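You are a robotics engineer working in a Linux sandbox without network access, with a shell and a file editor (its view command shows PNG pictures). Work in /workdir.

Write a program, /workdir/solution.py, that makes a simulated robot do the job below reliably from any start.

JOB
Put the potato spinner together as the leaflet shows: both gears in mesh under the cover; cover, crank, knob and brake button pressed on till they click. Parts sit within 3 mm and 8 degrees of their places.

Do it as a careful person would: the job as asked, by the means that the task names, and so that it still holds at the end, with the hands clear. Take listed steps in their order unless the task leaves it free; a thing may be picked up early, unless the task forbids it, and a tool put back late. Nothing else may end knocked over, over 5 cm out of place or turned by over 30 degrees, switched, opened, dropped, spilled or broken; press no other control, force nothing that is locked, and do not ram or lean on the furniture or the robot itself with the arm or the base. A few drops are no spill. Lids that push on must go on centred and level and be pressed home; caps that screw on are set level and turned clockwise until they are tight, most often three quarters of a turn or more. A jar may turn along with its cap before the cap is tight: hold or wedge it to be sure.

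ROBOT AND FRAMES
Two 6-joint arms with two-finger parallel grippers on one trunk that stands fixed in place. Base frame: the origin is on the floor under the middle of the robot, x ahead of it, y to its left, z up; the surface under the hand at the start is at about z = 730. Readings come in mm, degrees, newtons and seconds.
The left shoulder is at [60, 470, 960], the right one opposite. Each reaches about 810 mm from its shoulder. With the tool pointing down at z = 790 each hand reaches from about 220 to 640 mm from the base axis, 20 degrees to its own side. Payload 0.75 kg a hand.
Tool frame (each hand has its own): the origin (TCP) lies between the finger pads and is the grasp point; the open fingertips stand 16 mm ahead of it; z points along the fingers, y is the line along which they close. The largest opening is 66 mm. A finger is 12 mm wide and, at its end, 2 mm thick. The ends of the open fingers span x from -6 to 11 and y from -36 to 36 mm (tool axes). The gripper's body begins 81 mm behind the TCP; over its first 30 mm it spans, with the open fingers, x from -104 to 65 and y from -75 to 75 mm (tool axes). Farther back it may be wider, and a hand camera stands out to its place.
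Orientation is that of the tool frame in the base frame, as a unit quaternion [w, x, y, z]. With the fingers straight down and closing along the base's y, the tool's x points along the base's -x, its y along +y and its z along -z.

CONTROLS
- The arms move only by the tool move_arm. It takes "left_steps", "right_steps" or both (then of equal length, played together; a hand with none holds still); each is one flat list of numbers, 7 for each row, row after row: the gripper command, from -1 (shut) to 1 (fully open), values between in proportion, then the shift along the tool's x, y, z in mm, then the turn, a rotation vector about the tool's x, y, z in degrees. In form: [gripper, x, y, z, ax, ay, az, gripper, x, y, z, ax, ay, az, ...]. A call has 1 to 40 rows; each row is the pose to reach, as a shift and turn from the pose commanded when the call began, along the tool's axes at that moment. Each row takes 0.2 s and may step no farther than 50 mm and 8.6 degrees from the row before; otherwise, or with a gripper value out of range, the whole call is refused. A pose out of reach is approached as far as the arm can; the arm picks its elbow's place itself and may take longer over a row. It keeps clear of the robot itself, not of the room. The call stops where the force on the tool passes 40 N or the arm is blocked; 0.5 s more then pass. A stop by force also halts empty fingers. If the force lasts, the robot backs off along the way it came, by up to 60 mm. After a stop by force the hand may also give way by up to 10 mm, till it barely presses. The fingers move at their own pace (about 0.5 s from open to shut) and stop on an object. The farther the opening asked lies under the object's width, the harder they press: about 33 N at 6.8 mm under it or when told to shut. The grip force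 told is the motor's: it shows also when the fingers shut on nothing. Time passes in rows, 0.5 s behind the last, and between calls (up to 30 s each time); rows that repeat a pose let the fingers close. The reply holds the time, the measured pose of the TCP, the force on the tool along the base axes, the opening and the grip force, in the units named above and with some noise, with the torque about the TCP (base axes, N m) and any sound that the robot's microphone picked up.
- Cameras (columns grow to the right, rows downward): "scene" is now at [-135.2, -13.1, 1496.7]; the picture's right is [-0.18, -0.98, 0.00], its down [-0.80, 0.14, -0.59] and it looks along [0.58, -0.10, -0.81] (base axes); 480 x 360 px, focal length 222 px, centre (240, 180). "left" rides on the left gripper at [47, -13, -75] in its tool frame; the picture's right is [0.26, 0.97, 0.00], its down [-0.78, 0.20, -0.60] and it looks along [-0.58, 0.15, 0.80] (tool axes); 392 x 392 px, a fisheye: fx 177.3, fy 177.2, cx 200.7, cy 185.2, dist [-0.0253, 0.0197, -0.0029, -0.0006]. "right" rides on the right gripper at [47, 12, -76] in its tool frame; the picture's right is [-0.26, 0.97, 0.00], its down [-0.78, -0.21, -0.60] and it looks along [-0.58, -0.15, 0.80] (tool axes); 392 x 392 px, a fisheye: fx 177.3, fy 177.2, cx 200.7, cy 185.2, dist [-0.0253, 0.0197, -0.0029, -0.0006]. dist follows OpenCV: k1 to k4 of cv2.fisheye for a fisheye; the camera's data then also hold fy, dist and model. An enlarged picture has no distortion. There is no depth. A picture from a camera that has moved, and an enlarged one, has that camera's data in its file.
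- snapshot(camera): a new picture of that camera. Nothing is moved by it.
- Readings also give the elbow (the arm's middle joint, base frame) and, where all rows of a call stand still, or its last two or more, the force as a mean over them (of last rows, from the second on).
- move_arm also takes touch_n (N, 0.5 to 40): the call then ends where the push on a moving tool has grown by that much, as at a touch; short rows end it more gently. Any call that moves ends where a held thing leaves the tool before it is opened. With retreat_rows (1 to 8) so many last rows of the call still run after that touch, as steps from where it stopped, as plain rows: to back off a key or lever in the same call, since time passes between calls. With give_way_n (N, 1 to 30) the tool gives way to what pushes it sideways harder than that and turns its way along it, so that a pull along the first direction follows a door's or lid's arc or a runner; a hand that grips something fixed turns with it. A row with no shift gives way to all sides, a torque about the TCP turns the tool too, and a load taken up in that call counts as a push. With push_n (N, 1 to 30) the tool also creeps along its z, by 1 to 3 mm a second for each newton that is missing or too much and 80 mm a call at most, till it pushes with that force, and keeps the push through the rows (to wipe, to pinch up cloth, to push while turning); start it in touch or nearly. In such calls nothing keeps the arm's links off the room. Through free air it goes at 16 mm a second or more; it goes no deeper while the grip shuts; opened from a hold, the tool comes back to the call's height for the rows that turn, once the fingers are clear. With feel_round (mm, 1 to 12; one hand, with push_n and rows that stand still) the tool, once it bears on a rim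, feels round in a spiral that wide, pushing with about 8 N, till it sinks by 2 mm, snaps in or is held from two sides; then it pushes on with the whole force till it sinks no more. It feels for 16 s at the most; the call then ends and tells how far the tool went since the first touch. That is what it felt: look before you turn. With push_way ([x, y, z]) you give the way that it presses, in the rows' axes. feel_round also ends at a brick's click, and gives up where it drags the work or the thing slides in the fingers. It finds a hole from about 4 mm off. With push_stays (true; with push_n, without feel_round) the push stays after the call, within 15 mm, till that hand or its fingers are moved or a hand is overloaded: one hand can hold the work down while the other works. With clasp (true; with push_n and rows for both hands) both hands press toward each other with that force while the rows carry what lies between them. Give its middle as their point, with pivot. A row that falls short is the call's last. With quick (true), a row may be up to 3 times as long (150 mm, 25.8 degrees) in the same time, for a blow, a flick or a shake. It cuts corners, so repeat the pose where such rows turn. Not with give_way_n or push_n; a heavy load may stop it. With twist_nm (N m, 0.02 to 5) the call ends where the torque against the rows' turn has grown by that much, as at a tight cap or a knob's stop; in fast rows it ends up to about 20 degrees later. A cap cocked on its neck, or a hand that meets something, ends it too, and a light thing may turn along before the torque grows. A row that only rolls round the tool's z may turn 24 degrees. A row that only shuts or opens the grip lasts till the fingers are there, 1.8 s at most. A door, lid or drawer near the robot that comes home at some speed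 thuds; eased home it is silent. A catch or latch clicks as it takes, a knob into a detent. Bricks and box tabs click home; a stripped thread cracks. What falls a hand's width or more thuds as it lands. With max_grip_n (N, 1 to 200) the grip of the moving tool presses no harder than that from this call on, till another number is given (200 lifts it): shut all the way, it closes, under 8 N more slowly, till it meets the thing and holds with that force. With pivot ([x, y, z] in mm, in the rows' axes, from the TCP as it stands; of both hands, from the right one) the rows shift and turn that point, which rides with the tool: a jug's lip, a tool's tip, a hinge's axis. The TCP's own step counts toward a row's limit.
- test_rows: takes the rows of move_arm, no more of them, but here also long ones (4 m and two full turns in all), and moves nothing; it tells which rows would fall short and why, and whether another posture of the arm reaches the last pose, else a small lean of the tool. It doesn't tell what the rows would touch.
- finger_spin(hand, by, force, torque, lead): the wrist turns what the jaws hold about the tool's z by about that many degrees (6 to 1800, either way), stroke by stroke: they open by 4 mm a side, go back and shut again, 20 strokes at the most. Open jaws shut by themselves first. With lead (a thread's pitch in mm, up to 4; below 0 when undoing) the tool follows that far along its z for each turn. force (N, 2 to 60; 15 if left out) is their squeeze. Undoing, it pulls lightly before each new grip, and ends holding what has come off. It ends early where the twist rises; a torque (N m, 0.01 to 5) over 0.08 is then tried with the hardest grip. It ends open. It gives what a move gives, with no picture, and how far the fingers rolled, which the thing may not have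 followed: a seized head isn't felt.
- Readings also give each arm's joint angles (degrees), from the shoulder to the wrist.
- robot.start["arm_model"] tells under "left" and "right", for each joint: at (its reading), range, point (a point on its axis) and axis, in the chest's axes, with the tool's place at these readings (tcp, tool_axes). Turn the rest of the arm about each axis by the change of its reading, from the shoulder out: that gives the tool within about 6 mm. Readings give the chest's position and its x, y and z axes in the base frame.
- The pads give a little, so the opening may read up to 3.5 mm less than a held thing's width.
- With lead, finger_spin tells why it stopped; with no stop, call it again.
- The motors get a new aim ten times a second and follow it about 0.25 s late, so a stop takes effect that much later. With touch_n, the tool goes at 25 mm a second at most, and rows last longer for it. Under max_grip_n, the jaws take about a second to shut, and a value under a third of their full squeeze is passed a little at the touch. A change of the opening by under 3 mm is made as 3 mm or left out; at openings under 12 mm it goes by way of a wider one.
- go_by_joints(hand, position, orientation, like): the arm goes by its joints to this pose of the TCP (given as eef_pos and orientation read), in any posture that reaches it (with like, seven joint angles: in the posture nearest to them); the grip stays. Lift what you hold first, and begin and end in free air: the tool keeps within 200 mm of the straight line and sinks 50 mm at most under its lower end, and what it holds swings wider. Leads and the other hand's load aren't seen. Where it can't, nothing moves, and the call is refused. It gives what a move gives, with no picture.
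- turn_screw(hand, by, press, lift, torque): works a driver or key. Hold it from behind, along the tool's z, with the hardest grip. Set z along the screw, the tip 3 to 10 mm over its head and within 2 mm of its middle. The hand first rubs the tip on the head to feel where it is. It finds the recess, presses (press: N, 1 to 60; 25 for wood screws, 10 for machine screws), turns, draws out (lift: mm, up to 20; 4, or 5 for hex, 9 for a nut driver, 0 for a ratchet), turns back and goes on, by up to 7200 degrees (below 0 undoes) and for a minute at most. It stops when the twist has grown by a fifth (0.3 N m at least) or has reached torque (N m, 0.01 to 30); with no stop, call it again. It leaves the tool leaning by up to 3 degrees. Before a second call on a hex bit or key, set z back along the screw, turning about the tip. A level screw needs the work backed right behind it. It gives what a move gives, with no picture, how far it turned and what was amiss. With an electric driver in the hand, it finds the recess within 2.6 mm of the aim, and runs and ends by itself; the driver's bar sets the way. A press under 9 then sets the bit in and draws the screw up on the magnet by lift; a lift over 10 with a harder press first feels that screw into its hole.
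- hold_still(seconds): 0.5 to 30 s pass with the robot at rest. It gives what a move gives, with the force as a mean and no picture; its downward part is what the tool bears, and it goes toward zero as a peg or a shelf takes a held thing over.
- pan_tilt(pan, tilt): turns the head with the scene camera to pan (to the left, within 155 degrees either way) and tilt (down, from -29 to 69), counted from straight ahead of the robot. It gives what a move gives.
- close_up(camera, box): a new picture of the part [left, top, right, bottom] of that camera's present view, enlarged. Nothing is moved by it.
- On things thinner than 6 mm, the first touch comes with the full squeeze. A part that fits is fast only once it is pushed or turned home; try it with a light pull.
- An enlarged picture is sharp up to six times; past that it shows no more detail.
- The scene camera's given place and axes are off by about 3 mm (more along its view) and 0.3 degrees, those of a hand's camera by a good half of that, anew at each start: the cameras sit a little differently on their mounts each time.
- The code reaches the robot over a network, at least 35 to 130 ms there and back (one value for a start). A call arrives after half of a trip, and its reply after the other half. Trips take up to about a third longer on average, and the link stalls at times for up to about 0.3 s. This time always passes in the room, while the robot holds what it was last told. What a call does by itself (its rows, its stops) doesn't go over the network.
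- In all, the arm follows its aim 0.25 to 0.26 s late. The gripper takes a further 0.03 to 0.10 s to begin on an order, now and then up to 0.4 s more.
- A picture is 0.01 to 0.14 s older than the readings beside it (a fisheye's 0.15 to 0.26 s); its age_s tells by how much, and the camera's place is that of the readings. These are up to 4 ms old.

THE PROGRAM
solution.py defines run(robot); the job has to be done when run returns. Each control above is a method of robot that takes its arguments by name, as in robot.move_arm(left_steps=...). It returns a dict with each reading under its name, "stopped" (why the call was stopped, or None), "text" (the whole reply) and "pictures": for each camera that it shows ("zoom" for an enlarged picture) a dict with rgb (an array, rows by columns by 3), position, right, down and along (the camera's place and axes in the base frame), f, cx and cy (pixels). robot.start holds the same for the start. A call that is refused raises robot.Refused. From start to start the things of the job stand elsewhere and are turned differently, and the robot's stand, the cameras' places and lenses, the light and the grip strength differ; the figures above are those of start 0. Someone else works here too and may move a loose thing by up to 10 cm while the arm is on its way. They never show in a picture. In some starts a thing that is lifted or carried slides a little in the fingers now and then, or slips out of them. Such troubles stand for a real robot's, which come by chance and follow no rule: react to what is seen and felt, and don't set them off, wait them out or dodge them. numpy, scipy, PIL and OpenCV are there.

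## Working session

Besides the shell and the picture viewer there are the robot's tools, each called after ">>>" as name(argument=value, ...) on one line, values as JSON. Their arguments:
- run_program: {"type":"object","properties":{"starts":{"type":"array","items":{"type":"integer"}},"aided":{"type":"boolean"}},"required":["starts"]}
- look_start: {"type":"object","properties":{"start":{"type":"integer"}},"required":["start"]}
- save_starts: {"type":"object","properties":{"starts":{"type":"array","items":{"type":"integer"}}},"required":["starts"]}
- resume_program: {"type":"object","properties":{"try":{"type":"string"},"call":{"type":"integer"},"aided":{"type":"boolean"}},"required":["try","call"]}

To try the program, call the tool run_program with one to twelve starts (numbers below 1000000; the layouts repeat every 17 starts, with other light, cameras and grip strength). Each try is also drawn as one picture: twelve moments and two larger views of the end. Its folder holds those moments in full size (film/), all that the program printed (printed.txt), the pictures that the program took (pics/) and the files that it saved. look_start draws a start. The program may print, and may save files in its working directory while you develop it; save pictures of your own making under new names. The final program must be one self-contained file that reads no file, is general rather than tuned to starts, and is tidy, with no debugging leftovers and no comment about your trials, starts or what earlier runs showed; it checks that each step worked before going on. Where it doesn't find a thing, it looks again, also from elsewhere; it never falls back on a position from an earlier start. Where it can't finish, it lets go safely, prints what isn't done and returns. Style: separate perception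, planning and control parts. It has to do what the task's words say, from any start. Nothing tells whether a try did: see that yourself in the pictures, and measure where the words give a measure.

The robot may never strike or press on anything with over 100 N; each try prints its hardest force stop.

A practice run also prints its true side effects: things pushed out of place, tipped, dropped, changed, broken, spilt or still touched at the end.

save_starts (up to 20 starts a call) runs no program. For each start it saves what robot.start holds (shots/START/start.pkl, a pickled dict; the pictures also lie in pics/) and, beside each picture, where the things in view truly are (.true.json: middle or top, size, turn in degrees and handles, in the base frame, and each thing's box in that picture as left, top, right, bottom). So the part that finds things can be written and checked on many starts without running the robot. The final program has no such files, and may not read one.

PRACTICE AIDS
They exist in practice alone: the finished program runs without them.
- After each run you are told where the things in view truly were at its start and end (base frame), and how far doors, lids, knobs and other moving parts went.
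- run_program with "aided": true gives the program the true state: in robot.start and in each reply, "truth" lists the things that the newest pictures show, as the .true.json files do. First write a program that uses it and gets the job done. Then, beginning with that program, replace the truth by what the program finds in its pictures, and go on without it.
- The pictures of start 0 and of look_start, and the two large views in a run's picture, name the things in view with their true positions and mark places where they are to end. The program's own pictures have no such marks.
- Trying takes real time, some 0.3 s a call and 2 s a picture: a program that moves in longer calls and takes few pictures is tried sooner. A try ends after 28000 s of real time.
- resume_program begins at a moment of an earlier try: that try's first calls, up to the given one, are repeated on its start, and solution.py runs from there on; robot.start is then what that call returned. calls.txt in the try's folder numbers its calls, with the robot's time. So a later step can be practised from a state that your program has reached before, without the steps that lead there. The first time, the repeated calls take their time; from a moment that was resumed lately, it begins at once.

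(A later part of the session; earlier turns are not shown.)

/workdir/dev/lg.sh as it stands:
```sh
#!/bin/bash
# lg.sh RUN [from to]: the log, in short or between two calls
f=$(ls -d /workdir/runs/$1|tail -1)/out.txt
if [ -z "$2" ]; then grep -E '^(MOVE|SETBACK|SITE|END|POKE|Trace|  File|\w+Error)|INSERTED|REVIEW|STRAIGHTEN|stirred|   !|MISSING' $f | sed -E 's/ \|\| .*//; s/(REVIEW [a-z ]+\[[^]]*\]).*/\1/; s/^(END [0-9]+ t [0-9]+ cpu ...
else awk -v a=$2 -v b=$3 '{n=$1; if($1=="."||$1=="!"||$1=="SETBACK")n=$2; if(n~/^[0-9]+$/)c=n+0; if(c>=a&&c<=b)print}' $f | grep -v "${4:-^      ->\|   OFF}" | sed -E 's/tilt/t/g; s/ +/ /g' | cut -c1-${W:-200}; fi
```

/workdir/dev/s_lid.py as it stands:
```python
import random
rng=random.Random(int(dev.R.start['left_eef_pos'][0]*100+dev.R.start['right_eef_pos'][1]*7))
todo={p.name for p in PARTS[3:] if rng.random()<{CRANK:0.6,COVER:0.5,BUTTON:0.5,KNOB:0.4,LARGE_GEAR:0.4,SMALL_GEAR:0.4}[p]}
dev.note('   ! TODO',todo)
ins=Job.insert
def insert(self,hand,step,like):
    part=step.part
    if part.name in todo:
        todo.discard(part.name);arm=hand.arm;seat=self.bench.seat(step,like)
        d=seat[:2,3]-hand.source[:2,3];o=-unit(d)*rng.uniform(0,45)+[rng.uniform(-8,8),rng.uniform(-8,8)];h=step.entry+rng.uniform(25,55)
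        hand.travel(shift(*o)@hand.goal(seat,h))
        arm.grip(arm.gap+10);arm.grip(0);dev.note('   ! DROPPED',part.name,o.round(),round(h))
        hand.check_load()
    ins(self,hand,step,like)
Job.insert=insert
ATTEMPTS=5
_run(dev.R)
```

>>> run_program(starts=[146,147,148,149,150,151,152,153,154,155], aided=true)

```text
start 146: the program ran to its end; ended at 1319 s after 999 calls; force stops 0; side effects: spin crank on the floor; spin button on the floor; picture: runs/045_start146/film.png
truly, at the start (base frame, mm): spinner bowl middle [586.0, 109.0, 777.0], turned 85.0 degrees; spinner basket middle [566.0, 357.0, 782.0], turned 178.0 degrees; spinner lid middle [540.0, -123.0, 749.0], turned 93.0 degrees; small gear middle [342.0, -143.0, 738.0], turned -140.0 degrees; large gear middle [421.0, 238.0, 747.0], turned -109.0 degrees; gear cover middle [373.0, 374.0, 742.0], turned 136.0 degrees; spinner crank middle [438.0, 92.0, 744.0], turned -71.0 degrees; crank knob middle [379.0, 87.0, 743.0], turned 53.0 degrees; brake button middle [381.0, 19.0, 742.0], turned 7.0 degrees; yellow silk gerbera middle [435.0, -412.0, 759.0], turned 106.0 degrees; yellow silk gerbera middle [545.0, -412.0, 759.0], turned 106.0 degrees
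truly, at the end (base frame, mm): spinner bowl middle [391.0, 37.0, 777.0], turned -23.0 degrees; spinner basket middle [391.0, 37.0, 793.0], turned 120.0 degrees; spinner lid middle [391.0, 37.0, 835.0], turned 120.0 degrees; large gear middle [368.0, 77.0, 849.0], turned -146.0 degrees; gear cover middle [376.0, 64.0, 841.0], turned 119.0 degrees; spinner crank middle [91.0, 253.0, 11.0], turned 66.0 degrees; crank knob middle [450.0, -257.0, 743.0], turned 36.0 degrees; yellow silk gerbera middle [380.0, -472.0, 759.0], turned -74.0 degrees; yellow silk gerbera middle [490.0, -472.0, 759.0], turned -74.0 degrees; yellow silk gerbera middle [435.0, -412.0, 759.0], turned 106.0 degrees; wooden flower rest middle [490.0, -442.0, 746.0], turned -90.0 degrees; yellow silk gerbera middle [545.0, -412.0, 759.0], turned 106.0 degrees; yellow silk gerbera middle [600.0, -472.0, 759.0], turned -74.0 degrees; marble foot middle [500.0, -685.0, 745.0], turned 0.0 degrees; glass flower tube middle [370.0, -828.0, 785.0], turned -90.0 degrees; glass flower tube middle [430.0, -828.0, 785.0], turned -90.0 degrees
Setback: the large gear has fallen out of the fingers.
Setback: the large gear is nowhere to be seen.
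Setback: the crank has fallen out of the fingers.
Setback: the crank is not where it was.
Setback: the crank is not where it was.
Setback: the crank is nowhere to be seen.
Setback: the crank is nowhere to be seen.
Giving up: the crank is nowhere to be seen.
Not done: the crank is not on; the knob is not on; the brake button is not on.

start 147: the program ran to its end; ended at 1436 s after 1146 calls; force stops 0; side effects: none; picture: runs/045_start147/film.png
truly, at the start (base frame, mm): spinner bowl middle [473.0, 71.0, 777.0], turned -92.0 degrees; spinner basket middle [515.0, 314.0, 782.0], turned -133.0 degrees; spinner lid middle [473.0, -141.0, 749.0], turned -92.0 degrees; small gear middle [321.0, -181.0, 738.0], turned 8.0 degrees; large gear middle [313.0, 114.0, 747.0], turned 143.0 degrees; gear cover middle [305.0, 332.0, 742.0], turned -44.0 degrees; spinner crank middle [298.0, -54.0, 744.0], turned 154.0 degrees; crank knob middle [328.0, -241.0, 743.0], turned 8.0 degrees; brake button middle [544.0, -338.0, 742.0], turned -100.0 degrees; yellow silk gerbera middle [385.0, -462.0, 759.0], turned 106.0 degrees; yellow silk gerbera middle [495.0, -462.0, 759.0], turned 106.0 degrees; wooden flower rest middle [440.0, -492.0, 746.0], turned -90.0 degrees; yellow silk gerbera middle [440.0, -522.0, 759.0], turned -74.0 degrees; yellow silk gerbera middle [330.0, -522.0, 759.0], turned -74.0 degrees
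truly, at the end (base frame, mm): spinner bowl middle [352.0, 51.0, 777.0], turned -41.0 degrees; spinner basket middle [352.0, 52.0, 793.0], turned -139.0 degrees; spinner lid middle [353.0, 52.0, 835.0], turned 43.0 degrees; gear cover middle [375.0, 73.0, 841.0], turned 43.0 degrees; spinner crank middle [403.0, 97.0, 868.0], turned 40.0 degrees; crank knob middle [423.0, 114.0, 882.0], turned -83.0 degrees; brake button middle [386.0, -1.0, 841.0], turned -48.0 degrees; yellow silk gerbera middle [330.0, -522.0, 759.0], turned -74.0 degrees; yellow silk gerbera middle [385.0, -462.0, 759.0], turned 106.0 degrees; yellow silk gerbera middle [440.0, -522.0, 759.0], turned -74.0 degrees; wooden flower rest middle [440.0, -492.0, 746.0], turned -90.0 degrees; yellow silk gerbera middle [495.0, -462.0, 759.0], turned 106.0 degrees; yellow silk gerbera middle [550.0, -522.0, 759.0], turned -74.0 degrees; marble foot middle [450.0, -735.0, 745.0], turned 0.0 degrees
Setback: the large gear has fallen out of the fingers.
Setback: the large gear is nowhere to be seen.
Setback: the cover has fallen out of the fingers.
The spinner is together.

start 148: the program ran to its end; ended at 1516 s after 1195 calls; force stops 0; side effects: none; picture: runs/045_start148/film.png
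truly, at the start (base frame, mm): spinner bowl middle [494.0, 43.0, 777.0], turned -16.0 degrees; spinner basket middle [541.0, 292.0, 782.0], turned -173.0 degrees; spinner lid middle [547.0, -232.0, 749.0], turned -11.0 degrees; small gear middle [250.0, 91.0, 738.0], turned 13.0 degrees; large gear middle [273.0, 229.0, 747.0], turned -75.0 degrees; gear cover middle [280.0, 346.0, 742.0], turned -150.0 degrees; spinner crank middle [316.0, -205.0, 744.0], turned 37.0 degrees; crank knob middle [316.0, 7.0, 743.0], turned -144.0 degrees; brake button middle [306.0, 114.0, 742.0], turned 27.0 degrees; yellow silk gerbera middle [385.0, -462.0, 759.0], turned 106.0 degrees; yellow silk gerbera middle [495.0, -462.0, 759.0], turned 106.0 degrees
truly, at the end (base frame, mm): spinner bowl middle [362.0, -40.0, 777.0], turned -68.0 degrees; spinner basket middle [362.0, -40.0, 793.0], turned 43.0 degrees; spinner lid middle [363.0, -40.0, 835.0], turned 151.0 degrees; gear cover middle [336.0, -25.0, 841.0], turned 152.0 degrees; spinner crank middle [303.0, -9.0, 868.0], turned 156.0 degrees; crank knob middle [280.0, 2.0, 882.0], turned 133.0 degrees; brake button middle [403.0, 8.0, 841.0], turned 42.0 degrees; yellow silk gerbera middle [330.0, -522.0, 759.0], turned -74.0 degrees; yellow silk gerbera middle [385.0, -462.0, 759.0], turned 106.0 degrees; yellow silk gerbera middle [440.0, -522.0, 759.0], turned -74.0 degrees; wooden flower rest middle [440.0, -492.0, 746.0], turned -90.0 degrees; yellow silk gerbera middle [495.0, -462.0, 759.0], turned 106.0 degrees; yellow silk gerbera middle [550.0, -522.0, 759.0], turned -74.0 degrees; marble foot middle [450.0, -735.0, 745.0], turned 0.0 degrees
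Setback: the knob does not go on.
The spinner is together.

start 149: the program ran to its end; ended at 1492 s after 1181 calls; force stops 0; side effects: spin crank on the floor; picture: runs/045_start149/film.png
truly, at the start (base frame, mm): spinner bowl middle [572.0, -8.0, 777.0], turned -83.0 degrees; spinner basket middle [555.0, 221.0, 782.0], turned -102.0 degrees; spinner lid middle [577.0, -226.0, 749.0], turned 93.0 degrees; small gear middle [420.0, 15.0, 738.0], turned 101.0 degrees; large gear middle [378.0, 100.0, 747.0], turned -89.0 degrees; gear cover middle [367.0, 256.0, 742.0], turned 18.0 degrees; spinner crank middle [382.0, -116.0, 744.0], turned 78.0 degrees; crank knob middle [378.0, -287.0, 743.0], turned 174.0 degrees; brake button middle [395.0, -357.0, 742.0], turned -48.0 degrees; yellow silk gerbera middle [435.0, -512.0, 759.0], turned 106.0 degrees; yellow silk gerbera middle [545.0, -512.0, 759.0], turned 106.0 degrees; wooden flower rest middle [490.0, -542.0, 746.0], turned -90.0 degrees; yellow silk gerbera middle [380.0, -572.0, 759.0], turned -74.0 degrees; yellow silk gerbera middle [490.0, -572.0, 759.0], turned -74.0 degrees
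truly, at the end (base frame, mm): spinner bowl middle [396.0, -8.0, 777.0], turned -14.0 degrees; spinner basket middle [397.0, -8.0, 793.0], turned 170.0 degrees; spinner lid middle [397.0, -8.0, 835.0], turned 170.0 degrees; large gear middle [353.0, 0.0, 849.0], turned -11.0 degrees; gear cover middle [368.0, -3.0, 841.0], turned 170.0 degrees; spinner crank middle [266.0, 59.0, 14.0], turned 32.0 degrees; crank knob middle [378.0, -287.0, 743.0], turned 174.0 degrees; brake button middle [395.0, -357.0, 742.0], turned -48.0 degrees; yellow silk gerbera middle [435.0, -512.0, 759.0], turned 106.0 degrees; yellow silk gerbera middle [380.0, -572.0, 759.0], turned -74.0 degrees; wooden flower rest middle [490.0, -542.0, 746.0], turned -90.0 degrees; yellow silk gerbera middle [490.0, -572.0, 759.0], turned -74.0 degrees; yellow silk gerbera middle [545.0, -512.0, 759.0], turned 106.0 degrees; yellow silk gerbera middle [600.0, -572.0, 759.0], turned -74.0 degrees
Setback: the large gear has fallen out of the fingers.
Setback: the large gear is nowhere to be seen.
Setback: the large gear is nowhere to be seen.
Setback: the crank has fallen out of the fingers.
Setback: the crank is not where it was.
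Setback: the crank is nowhere to be seen.
Setback: the crank is nowhere to be seen.
Setback: the crank is nowhere to be seen.
Giving up: the crank is nowhere to be seen.
Not done: the crank is not on; the knob is not on; the brake button is not on.

start 150: the program ran to its end; ended at 1375 s after 1023 calls; force stops 0; side effects: none; picture: runs/045_start150/film.png
truly, at the start (base frame, mm): spinner bowl middle [558.0, 82.0, 777.0], turned -128.0 degrees; spinner basket middle [591.0, 338.0, 782.0], turned -161.0 degrees; spinner lid middle [593.0, -210.0, 749.0], turned -100.0 degrees; small gear middle [443.0, -162.0, 738.0], turned -163.0 degrees; large gear middle [352.0, 92.0, 747.0], turned 41.0 degrees; gear cover middle [382.0, 290.0, 742.0], turned 169.0 degrees; spinner crank middle [425.0, -290.0, 744.0], turned -5.0 degrees; crank knob middle [410.0, -79.0, 743.0], turned 179.0 degrees; brake button middle [328.0, -65.0, 742.0], turned -50.0 degrees; yellow silk gerbera middle [435.0, -462.0, 759.0], turned 106.0 degrees; yellow silk gerbera middle [545.0, -462.0, 759.0], turned 106.0 degrees
truly, at the end (base frame, mm): spinner bowl middle [399.0, 79.0, 777.0], turned -138.0 degrees; spinner basket middle [399.0, 80.0, 793.0], turned 108.0 degrees; spinner lid middle [399.0, 80.0, 835.0], turned 19.0 degrees; gear cover middle [428.0, 90.0, 841.0], turned 20.0 degrees; spinner crank middle [649.0, -23.0, 739.0], turned 26.0 degrees; crank knob middle [399.0, -219.0, 743.0], turned 40.0 degrees; brake button middle [328.0, -65.0, 742.0], turned -50.0 degrees; yellow silk gerbera middle [380.0, -522.0, 759.0], turned -74.0 degrees; yellow silk gerbera middle [435.0, -462.0, 759.0], turned 106.0 degrees; wooden flower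 rest middle [490.0, -492.0, 746.0], turned -90.0 degrees; yellow silk gerbera middle [490.0, -522.0, 759.0], turned -74.0 degrees; yellow silk gerbera middle [545.0, -462.0, 759.0], turned 106.0 degrees; yellow silk gerbera middle [600.0, -522.0, 759.0], turned -74.0 degrees; marble foot middle [500.0, -735.0, 745.0], turned 0.0 degrees
Setback: the large gear is not where it was.
Setback: the crank has fallen out of the fingers.
Setback: the crank is nowhere to be seen.
Setback: the crank is nowhere to be seen.
Setback: the crank is nowhere to be seen.
Setback: there is no way to get hold of the crank.
Giving up: there is no way to get hold of the crank.
Not done: the crank is not on; the knob is not on; the brake button is not on.

start 151: the program ran to its end; ended at 1249 s after 886 calls; force stops 0; side effects: spin crank on the floor; picture: runs/045_start151/film.png
truly, at the start (base frame, mm): spinner bowl middle [495.0, 50.0, 777.0], turned 110.0 degrees; spinner basket middle [520.0, 350.0, 782.0], turned -180.0 degrees; spinner lid middle [536.0, -234.0, 749.0], turned 13.0 degrees; small gear middle [314.0, -64.0, 738.0], turned 12.0 degrees; large gear middle [304.0, 132.0, 747.0], turned -92.0 degrees; gear cover middle [341.0, 298.0, 742.0], turned 163.0 degrees; spinner crank middle [306.0, 30.0, 744.0], turned 141.0 degrees; crank knob middle [279.0, -195.0, 743.0], turned -142.0 degrees; brake button middle [377.0, -140.0, 742.0], turned -9.0 degrees; yellow silk gerbera middle [385.0, -462.0, 759.0], turned 106.0 degrees; yellow silk gerbera middle [495.0, -462.0, 759.0], turned 106.0 degrees; wooden flower rest middle [440.0, -492.0, 746.0], turned -90.0 degrees
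truly, at the end (base frame, mm): spinner bowl middle [467.0, -2.0, 777.0], turned 33.0 degrees; spinner basket middle [467.0, -3.0, 793.0], turned 100.0 degrees; spinner lid middle [468.0, -3.0, 835.0], turned 102.0 degrees; large gear middle [459.0, 41.0, 849.0], turned -78.0 degrees; gear cover middle [462.0, 26.0, 841.0], turned 103.0 degrees; crank knob middle [279.0, -195.0, 743.0], turned -142.0 degrees; brake button middle [377.0, -140.0, 742.0], turned -9.0 degrees; yellow silk gerbera middle [330.0, -522.0, 759.0], turned -74.0 degrees; yellow silk gerbera middle [385.0, -462.0, 759.0], turned 106.0 degrees; yellow silk gerbera middle [440.0, -522.0, 759.0], turned -74.0 degrees; wooden flower rest middle [440.0, -492.0, 746.0], turned -90.0 degrees; yellow silk gerbera middle [495.0, -462.0, 759.0], turned 106.0 degrees; yellow silk gerbera middle [550.0, -522.0, 759.0], turned -74.0 degrees; marble foot middle [450.0, -735.0, 745.0], turned 0.0 degrees
Setback: the small gear has fallen out of the fingers.
Setback: the large gear is not where it was.
Setback: the crank has fallen out of the fingers.
Setback: the crank is not where it was.
Setback: the crank is nowhere to be seen.
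Setback: the crank is nowhere to be seen.
Setback: the crank is nowhere to be seen.
Giving up: the crank is nowhere to be seen.
Not done: the crank is not on; the knob is not on; the brake button is not on.

start 152: the program ran to its end; ended at 1748 s after 1313 calls; force stops 0; side effects: none; picture: runs/045_start152/film.png
truly, at the start (base frame, mm): spinner bowl middle [541.0, 146.0, 777.0], turned 165.0 degrees; spinner basket middle [571.0, 362.0, 782.0], turned -88.0 degrees; spinner lid middle [552.0, -106.0, 749.0], turned -76.0 degrees; small gear middle [377.0, -76.0, 738.0], turned 10.0 degrees; large gear middle [366.0, 232.0, 747.0], turned -93.0 degrees; gear cover middle [405.0, 395.0, 742.0], turned 78.0 degrees; spinner crank middle [341.0, -5.0, 744.0], turned 23.0 degrees; crank knob middle [343.0, -180.0, 743.0], turned 74.0 degrees; brake button middle [384.0, 118.0, 742.0], turned -162.0 degrees; yellow silk gerbera middle [435.0, -362.0, 759.0], turned 106.0 degrees; yellow silk gerbera middle [545.0, -362.0, 759.0], turned 106.0 degrees
truly, at the end (base frame, mm): spinner bowl middle [395.0, 42.0, 777.0], turned -168.0 degrees; spinner basket middle [396.0, 41.0, 793.0], turned 41.0 degrees; spinner lid middle [396.0, 41.0, 835.0], turned 41.0 degrees; large gear middle [431.0, 71.0, 849.0], turned 45.0 degrees; gear cover middle [422.0, 61.0, 858.0], turned 49.0 degrees; spinner crank middle [441.0, 86.0, 880.0], turned 51.0 degrees; crank knob middle [343.0, -180.0, 743.0], turned 74.0 degrees; brake button middle [472.0, -223.0, 742.0], turned 63.0 degrees; yellow silk gerbera middle [380.0, -422.0, 759.0], turned -74.0 degrees; yellow silk gerbera middle [490.0, -422.0, 759.0], turned -74.0 degrees; wooden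 flower rest middle [490.0, -392.0, 746.0], turned -90.0 degrees; yellow silk gerbera middle [435.0, -362.0, 759.0], turned 106.0 degrees; marble foot middle [500.0, -635.0, 745.0], turned 0.0 degrees; glass flower tube middle [370.0, -778.0, 785.0], turned -90.0 degrees; glass flower tube middle [430.0, -778.0, 785.0], turned -90.0 degrees; yellow silk gerbera middle [600.0, -422.0, 759.0], turned -74.0 degrees
Setback: the bowl has slid too far in the fingers.
Setback: the small gear has fallen out of the fingers.
Setback: the small gear is not where it was.
Setback: the large gear has fallen out of the fingers.
Setback: the cover has fallen out of the fingers.
Setback: the cover sits askew in the fingers.
Setback: the cover is not where it was.
Setback: the crank has fallen out of the fingers.
Setback: the crank does not go on.
Setback: the seat of the crank cannot be made out.
Setback: the seat of the crank cannot be made out.
Setback: the seat of the crank cannot be made out.
Giving up: the seat of the crank cannot be made out.
Not done: the crank is not on; the knob is not on; the brake button is not on; the cover was not heard to click.

start 153: the program ran to its end; ended at 1482 s after 1159 calls; force stops 0; side effects: none; picture: runs/045_start153/film.png
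truly, at the start (base frame, mm): spinner bowl middle [490.0, 43.0, 777.0], turned -91.0 degrees; spinner basket middle [523.0, 249.0, 782.0], turned 83.0 degrees; spinner lid middle [472.0, -266.0, 749.0], turned -7.0 degrees; small gear middle [261.0, -9.0, 738.0], turned 25.0 degrees; large gear middle [300.0, 86.0, 747.0], turned -168.0 degrees; gear cover middle [292.0, 229.0, 742.0], turned 146.0 degrees; spinner crank middle [327.0, -10.0, 744.0], turned 74.0 degrees; crank knob middle [297.0, -224.0, 743.0], turned 121.0 degrees; brake button middle [309.0, -133.0, 742.0], turned -158.0 degrees; yellow silk gerbera middle [335.0, -512.0, 759.0], turned 106.0 degrees; yellow silk gerbera middle [445.0, -512.0, 759.0], turned 106.0 degrees; wooden flower rest middle [390.0, -542.0, 746.0], turned -90.0 degrees; spinner leaflet middle [730.0, -78.0, 863.0], turned -94.0 degrees
truly, at the end (base frame, mm): spinner bowl middle [444.0, -23.0, 777.0], turned 172.0 degrees; spinner basket middle [445.0, -23.0, 793.0], turned 90.0 degrees; spinner lid middle [446.0, -23.0, 835.0], turned 89.0 degrees; gear cover middle [447.0, 8.0, 841.0], turned 91.0 degrees; spinner crank middle [447.0, 45.0, 868.0], turned 89.0 degrees; crank knob middle [447.0, 71.0, 882.0], turned -84.0 degrees; yellow silk gerbera middle [335.0, -512.0, 759.0], turned 106.0 degrees; yellow silk gerbera middle [445.0, -512.0, 759.0], turned 106.0 degrees; wooden flower rest middle [390.0, -542.0, 746.0], turned -90.0 degrees; yellow silk gerbera middle [280.0, -572.0, 759.0], turned -74.0 degrees; yellow silk gerbera middle [390.0, -572.0, 759.0], turned -74.0 degrees; yellow silk gerbera middle [500.0, -572.0, 759.0], turned -74.0 degrees; marble foot middle [400.0, -785.0, 745.0], turned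 0.0 degrees
Setback: the crank is not where it was.
Setback: the crank has fallen out of the fingers.
Setback: the brake button has fallen out of the fingers.
Setback: the brake button is nowhere to be seen.
The spinner is together.

start 154: the program ran to its end; ended at 543 s after 377 calls; force stops 0; side effects: none; picture: runs/045_start154/film.png
truly, at the start (base frame, mm): spinner bowl middle [471.0, 127.0, 777.0], turned -173.0 degrees; spinner basket middle [466.0, 387.0, 782.0], turned -101.0 degrees; spinner lid middle [415.0, -139.0, 749.0], turned 107.0 degrees; small gear middle [221.0, 50.0, 738.0], turned 173.0 degrees; large gear middle [269.0, 260.0, 747.0], turned 61.0 degrees; gear cover middle [247.0, 430.0, 742.0], turned -96.0 degrees; spinner crank middle [254.0, -166.0, 744.0], turned 90.0 degrees; crank knob middle [282.0, 84.0, 743.0], turned -81.0 degrees; brake button middle [236.0, -77.0, 742.0], turned 115.0 degrees; yellow silk gerbera middle [335.0, -362.0, 759.0], turned 106.0 degrees; spinner leaflet middle [691.0, 171.0, 863.0], turned -91.0 degrees; yellow silk gerbera middle [445.0, -362.0, 759.0], turned 106.0 degrees; wooden flower rest middle [390.0, -392.0, 746.0], turned -90.0 degrees
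truly, at the end (base frame, mm): spinner bowl middle [341.0, 64.0, 777.0], turned 121.0 degrees; spinner basket middle [341.0, 65.0, 793.0], turned -150.0 degrees; spinner lid middle [341.0, 65.0, 835.0], turned 29.0 degrees; small gear middle [221.0, 50.0, 738.0], turned 173.0 degrees; large gear middle [269.0, 260.0, 747.0], turned 61.0 degrees; gear cover middle [247.0, 430.0, 742.0], turned -96.0 degrees; spinner crank middle [254.0, -166.0, 744.0], turned 90.0 degrees; crank knob middle [322.0, 344.0, 742.0], turned 123.0 degrees; brake button middle [236.0, -77.0, 742.0], turned 115.0 degrees; yellow silk gerbera middle [280.0, -422.0, 759.0], turned -74.0 degrees; yellow silk gerbera middle [390.0, -422.0, 759.0], turned -74.0 degrees; wooden flower rest middle [390.0, -392.0, 746.0], turned -90.0 degrees; yellow silk gerbera middle [500.0, -422.0, 759.0], turned -74.0 degrees; yellow silk gerbera middle [335.0, -362.0, 759.0], turned 106.0 degrees; marble foot middle [400.0, -635.0, 745.0], turned 0.0 degrees; yellow silk gerbera middle [445.0, -362.0, 759.0], turned 106.0 degrees
Setback: the small gear is not where it was.
Setback: the small gear is not where it was.
Setback: there is no way to get hold of the small gear.
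Setback: there is no way to get hold of the small gear.
Setback: there is no way to get hold of the small gear.
Setback: there is no way to get hold of the small gear.
Giving up: there is no way to get hold of the small gear.
Not done: the small gear is not on; the large gear is not on; the cover is not on; the crank is not on; the knob is not on; the brake button is not on.

start 155: the program ran to its end; ended at 1270 s after 981 calls; force stops 0; side effects: none; picture: runs/045_start155/film.png
truly, at the start (base frame, mm): spinner bowl middle [487.0, 12.0, 777.0], turned 0.0 degrees; spinner basket middle [461.0, 254.0, 782.0], turned -123.0 degrees; spinner lid middle [505.0, -208.0, 749.0], turned -89.0 degrees; small gear middle [247.0, 311.0, 738.0], turned -74.0 degrees; large gear middle [286.0, 47.0, 747.0], turned -72.0 degrees; gear cover middle [273.0, 198.0, 742.0], turned -80.0 degrees; spinner crank middle [350.0, -137.0, 744.0], turned -7.0 degrees; crank knob middle [271.0, -62.0, 743.0], turned 61.0 degrees; brake button middle [311.0, -398.0, 742.0], turned 68.0 degrees; yellow silk gerbera middle [335.0, -512.0, 759.0], turned 106.0 degrees; yellow silk gerbera middle [445.0, -512.0, 759.0], turned 106.0 degrees; spinner leaflet middle [720.0, 21.0, 863.0], turned -88.0 degrees; wooden flower rest middle [390.0, -542.0, 746.0], turned -90.0 degrees
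truly, at the end (base frame, mm): spinner bowl middle [453.0, 10.0, 777.0], turned 19.0 degrees; spinner basket middle [454.0, 10.0, 793.0], turned -100.0 degrees; spinner lid middle [455.0, 10.0, 835.0], turned 80.0 degrees; large gear middle [463.0, 55.0, 849.0], turned -102.0 degrees; gear cover middle [462.0, 40.0, 841.0], turned 84.0 degrees; spinner crank middle [438.0, 66.0, 867.0], turned 86.0 degrees; crank knob middle [372.0, -300.0, 742.0], turned 23.0 degrees; brake button middle [311.0, -398.0, 742.0], turned 68.0 degrees; yellow silk gerbera middle [335.0, -512.0, 759.0], turned 106.0 degrees; yellow silk gerbera middle [445.0, -512.0, 759.0], turned 106.0 degrees; wooden flower rest middle [390.0, -542.0, 746.0], turned -90.0 degrees; yellow silk gerbera middle [280.0, -572.0, 759.0], turned -74.0 degrees; yellow silk gerbera middle [390.0, -572.0, 759.0], turned -74.0 degrees; yellow silk gerbera middle [500.0, -572.0, 759.0], turned -74.0 degrees; marble foot middle [400.0, -785.0, 745.0], turned 0.0 degrees
Setback: the large gear has fallen out of the fingers.
Setback: the cover has fallen out of the fingers.
Setback: the crank has fallen out of the fingers.
Setback: the crank is nowhere to be seen.
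Setback: the crank is not where it was.
Setback: the crank is nowhere to be seen.
Setback: the crank is nowhere to be seen.
Giving up: the crank is nowhere to be seen.
Not done: the crank is not on; the knob is not on; the brake button is not on.
```

```bash
cd /workdir; ls; ls src dev; wc -l src/*
```

```text
dev
pics
runs
shots
solution.py
src
src_030
src_031
src_033
src_037
src_041
start0
dev:
PP.pkl
__pycache__
build.py
bv.pkl
cal.pkl
data.py
dbg.py
e1.py
e2.py
e50.py
e51.py
e52.py
e53.py
ed.py
ends.py
ex.py
fake.py
final_042.py
hooks.py
init1.pkl
lg.sh
lib0.py
lint.py
maps.py
models0.py
models1.py
models2.py
out.txt
pfit.py
rec.py
s_a.py
s_b.py
s_drop.py
s_flip.py
s_lid.py
s_off.py
sheet.py
st.py
t1.py
t10.py
t11.py
t12.py
t13.py
t14.py
t15.py
t16.py
t17.py
t18.py
t19.py
t2.py
t20.py
t21.py
t22.py
t23.py
t24.py
t3.py
t30.py
t31.py
t32.py
t33.py
t34.py
t35.py
t36.py
t4.py
t40.py
t41.py
t42.py
t43.py
t44.py
t45.py
t5.py
t6.py
t7.py
t8.py
t9.py
tp.py
tr.py
two.sh
vs.py
world.py

src:
__pycache__
a_geometry.py
b_shapes.py
c_fit.py
d_parts.py
e_linkage.py
f_space.py
g_sight.py
g_survey.py
h_arm.py
header.txt
i_plan.py
j_hand.py
k_job.py
      0 src/__pycache__
     89 src/a_geometry.py
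    120 src/b_shapes.py
    233 src/c_fit.py
    178 src/d_parts.py
     55 src/e_linkage.py
    134 src/f_space.py
    170 src/g_sight.py
    123 src/g_survey.py
    179 src/h_arm.py
      7 src/header.txt
    141 src/i_plan.py
    251 src/j_hand.py
    370 src/k_job.py
   2050 total
```

```bash
cd /workdir; cp dev/final_042.py solution.py; W=200 dev/lg.sh 045_start154 | head -150
```

```text
 ! TODO {'crank', 'cover', 'brake button', 'small gear', 'knob'}
SETBACK 48 the small gear is not where it was
SITE [340. 70.] 29.999999999999996
MOVE knob left final w27 9.8 [282.5 91.4 753.2] t [ 0.5 -3.5] yaw 98.4 > [320.8 337.6 754.7] t [2. 3.5] yaw -120.0
MOVE bowl left final w3 0.1 [385.3 111. 819.4] t [5.9 0.8] yaw 97.9 > [293.6 147.4 817.9] t [ 3. -5.2] yaw 30.0
MOVE basket left final w23 0.0 [469.7 388.6 802.7] t [-0.2 0.1] yaw -102.0 > [341. 65.6 813. ] t [0. 0.] yaw -150.0
 INSERTED basket [ 0.3 -0.4 5.3 -0.4 -0. -0.2]
 REVIEW basket [ 0. 0. 1.2 0. 0.1 -0. ]
MOVE lid right final w11 0.8 [ 439. -196.3 763.2] t [-0.1 0.2] yaw -162.2 > [292.6 36.1 849. ] t [ 0. -0.] yaw 119.9
 INSERTED lid [-0.7 0.8 -0.9 -1.7 -1. -1.6]
 REVIEW lid [ 0. 0. 0.8 -0.2 -0.1 -0. ]
MOVE small gear right stop w33 15.7 [ 357.5 -297.4 757.6] t [-0. 0.] yaw -126.9 > [ 366.1 -161.1 757.6] t [-0. -0.] yaw -45.0
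SETBACK 325 the small gear is not where it was
 MISSING small gear small gear [221, 50] y173 t0 z730
 REVIEW small gear [ 1.8 0.8 0.4 -0. 0.2 2.2]
MOVE small gear NONE
SETBACK 349 there is no way to get hold of the small gear
MOVE small gear NONE
SETBACK 361 there is no way to get hold of the small gear
MOVE small gear NONE
SETBACK 368 there is no way to get hold of the small gear
MOVE small gear NONE
SETBACK 375 there is no way to get hold of the small gear
END 377 t 543 cpu 83
```

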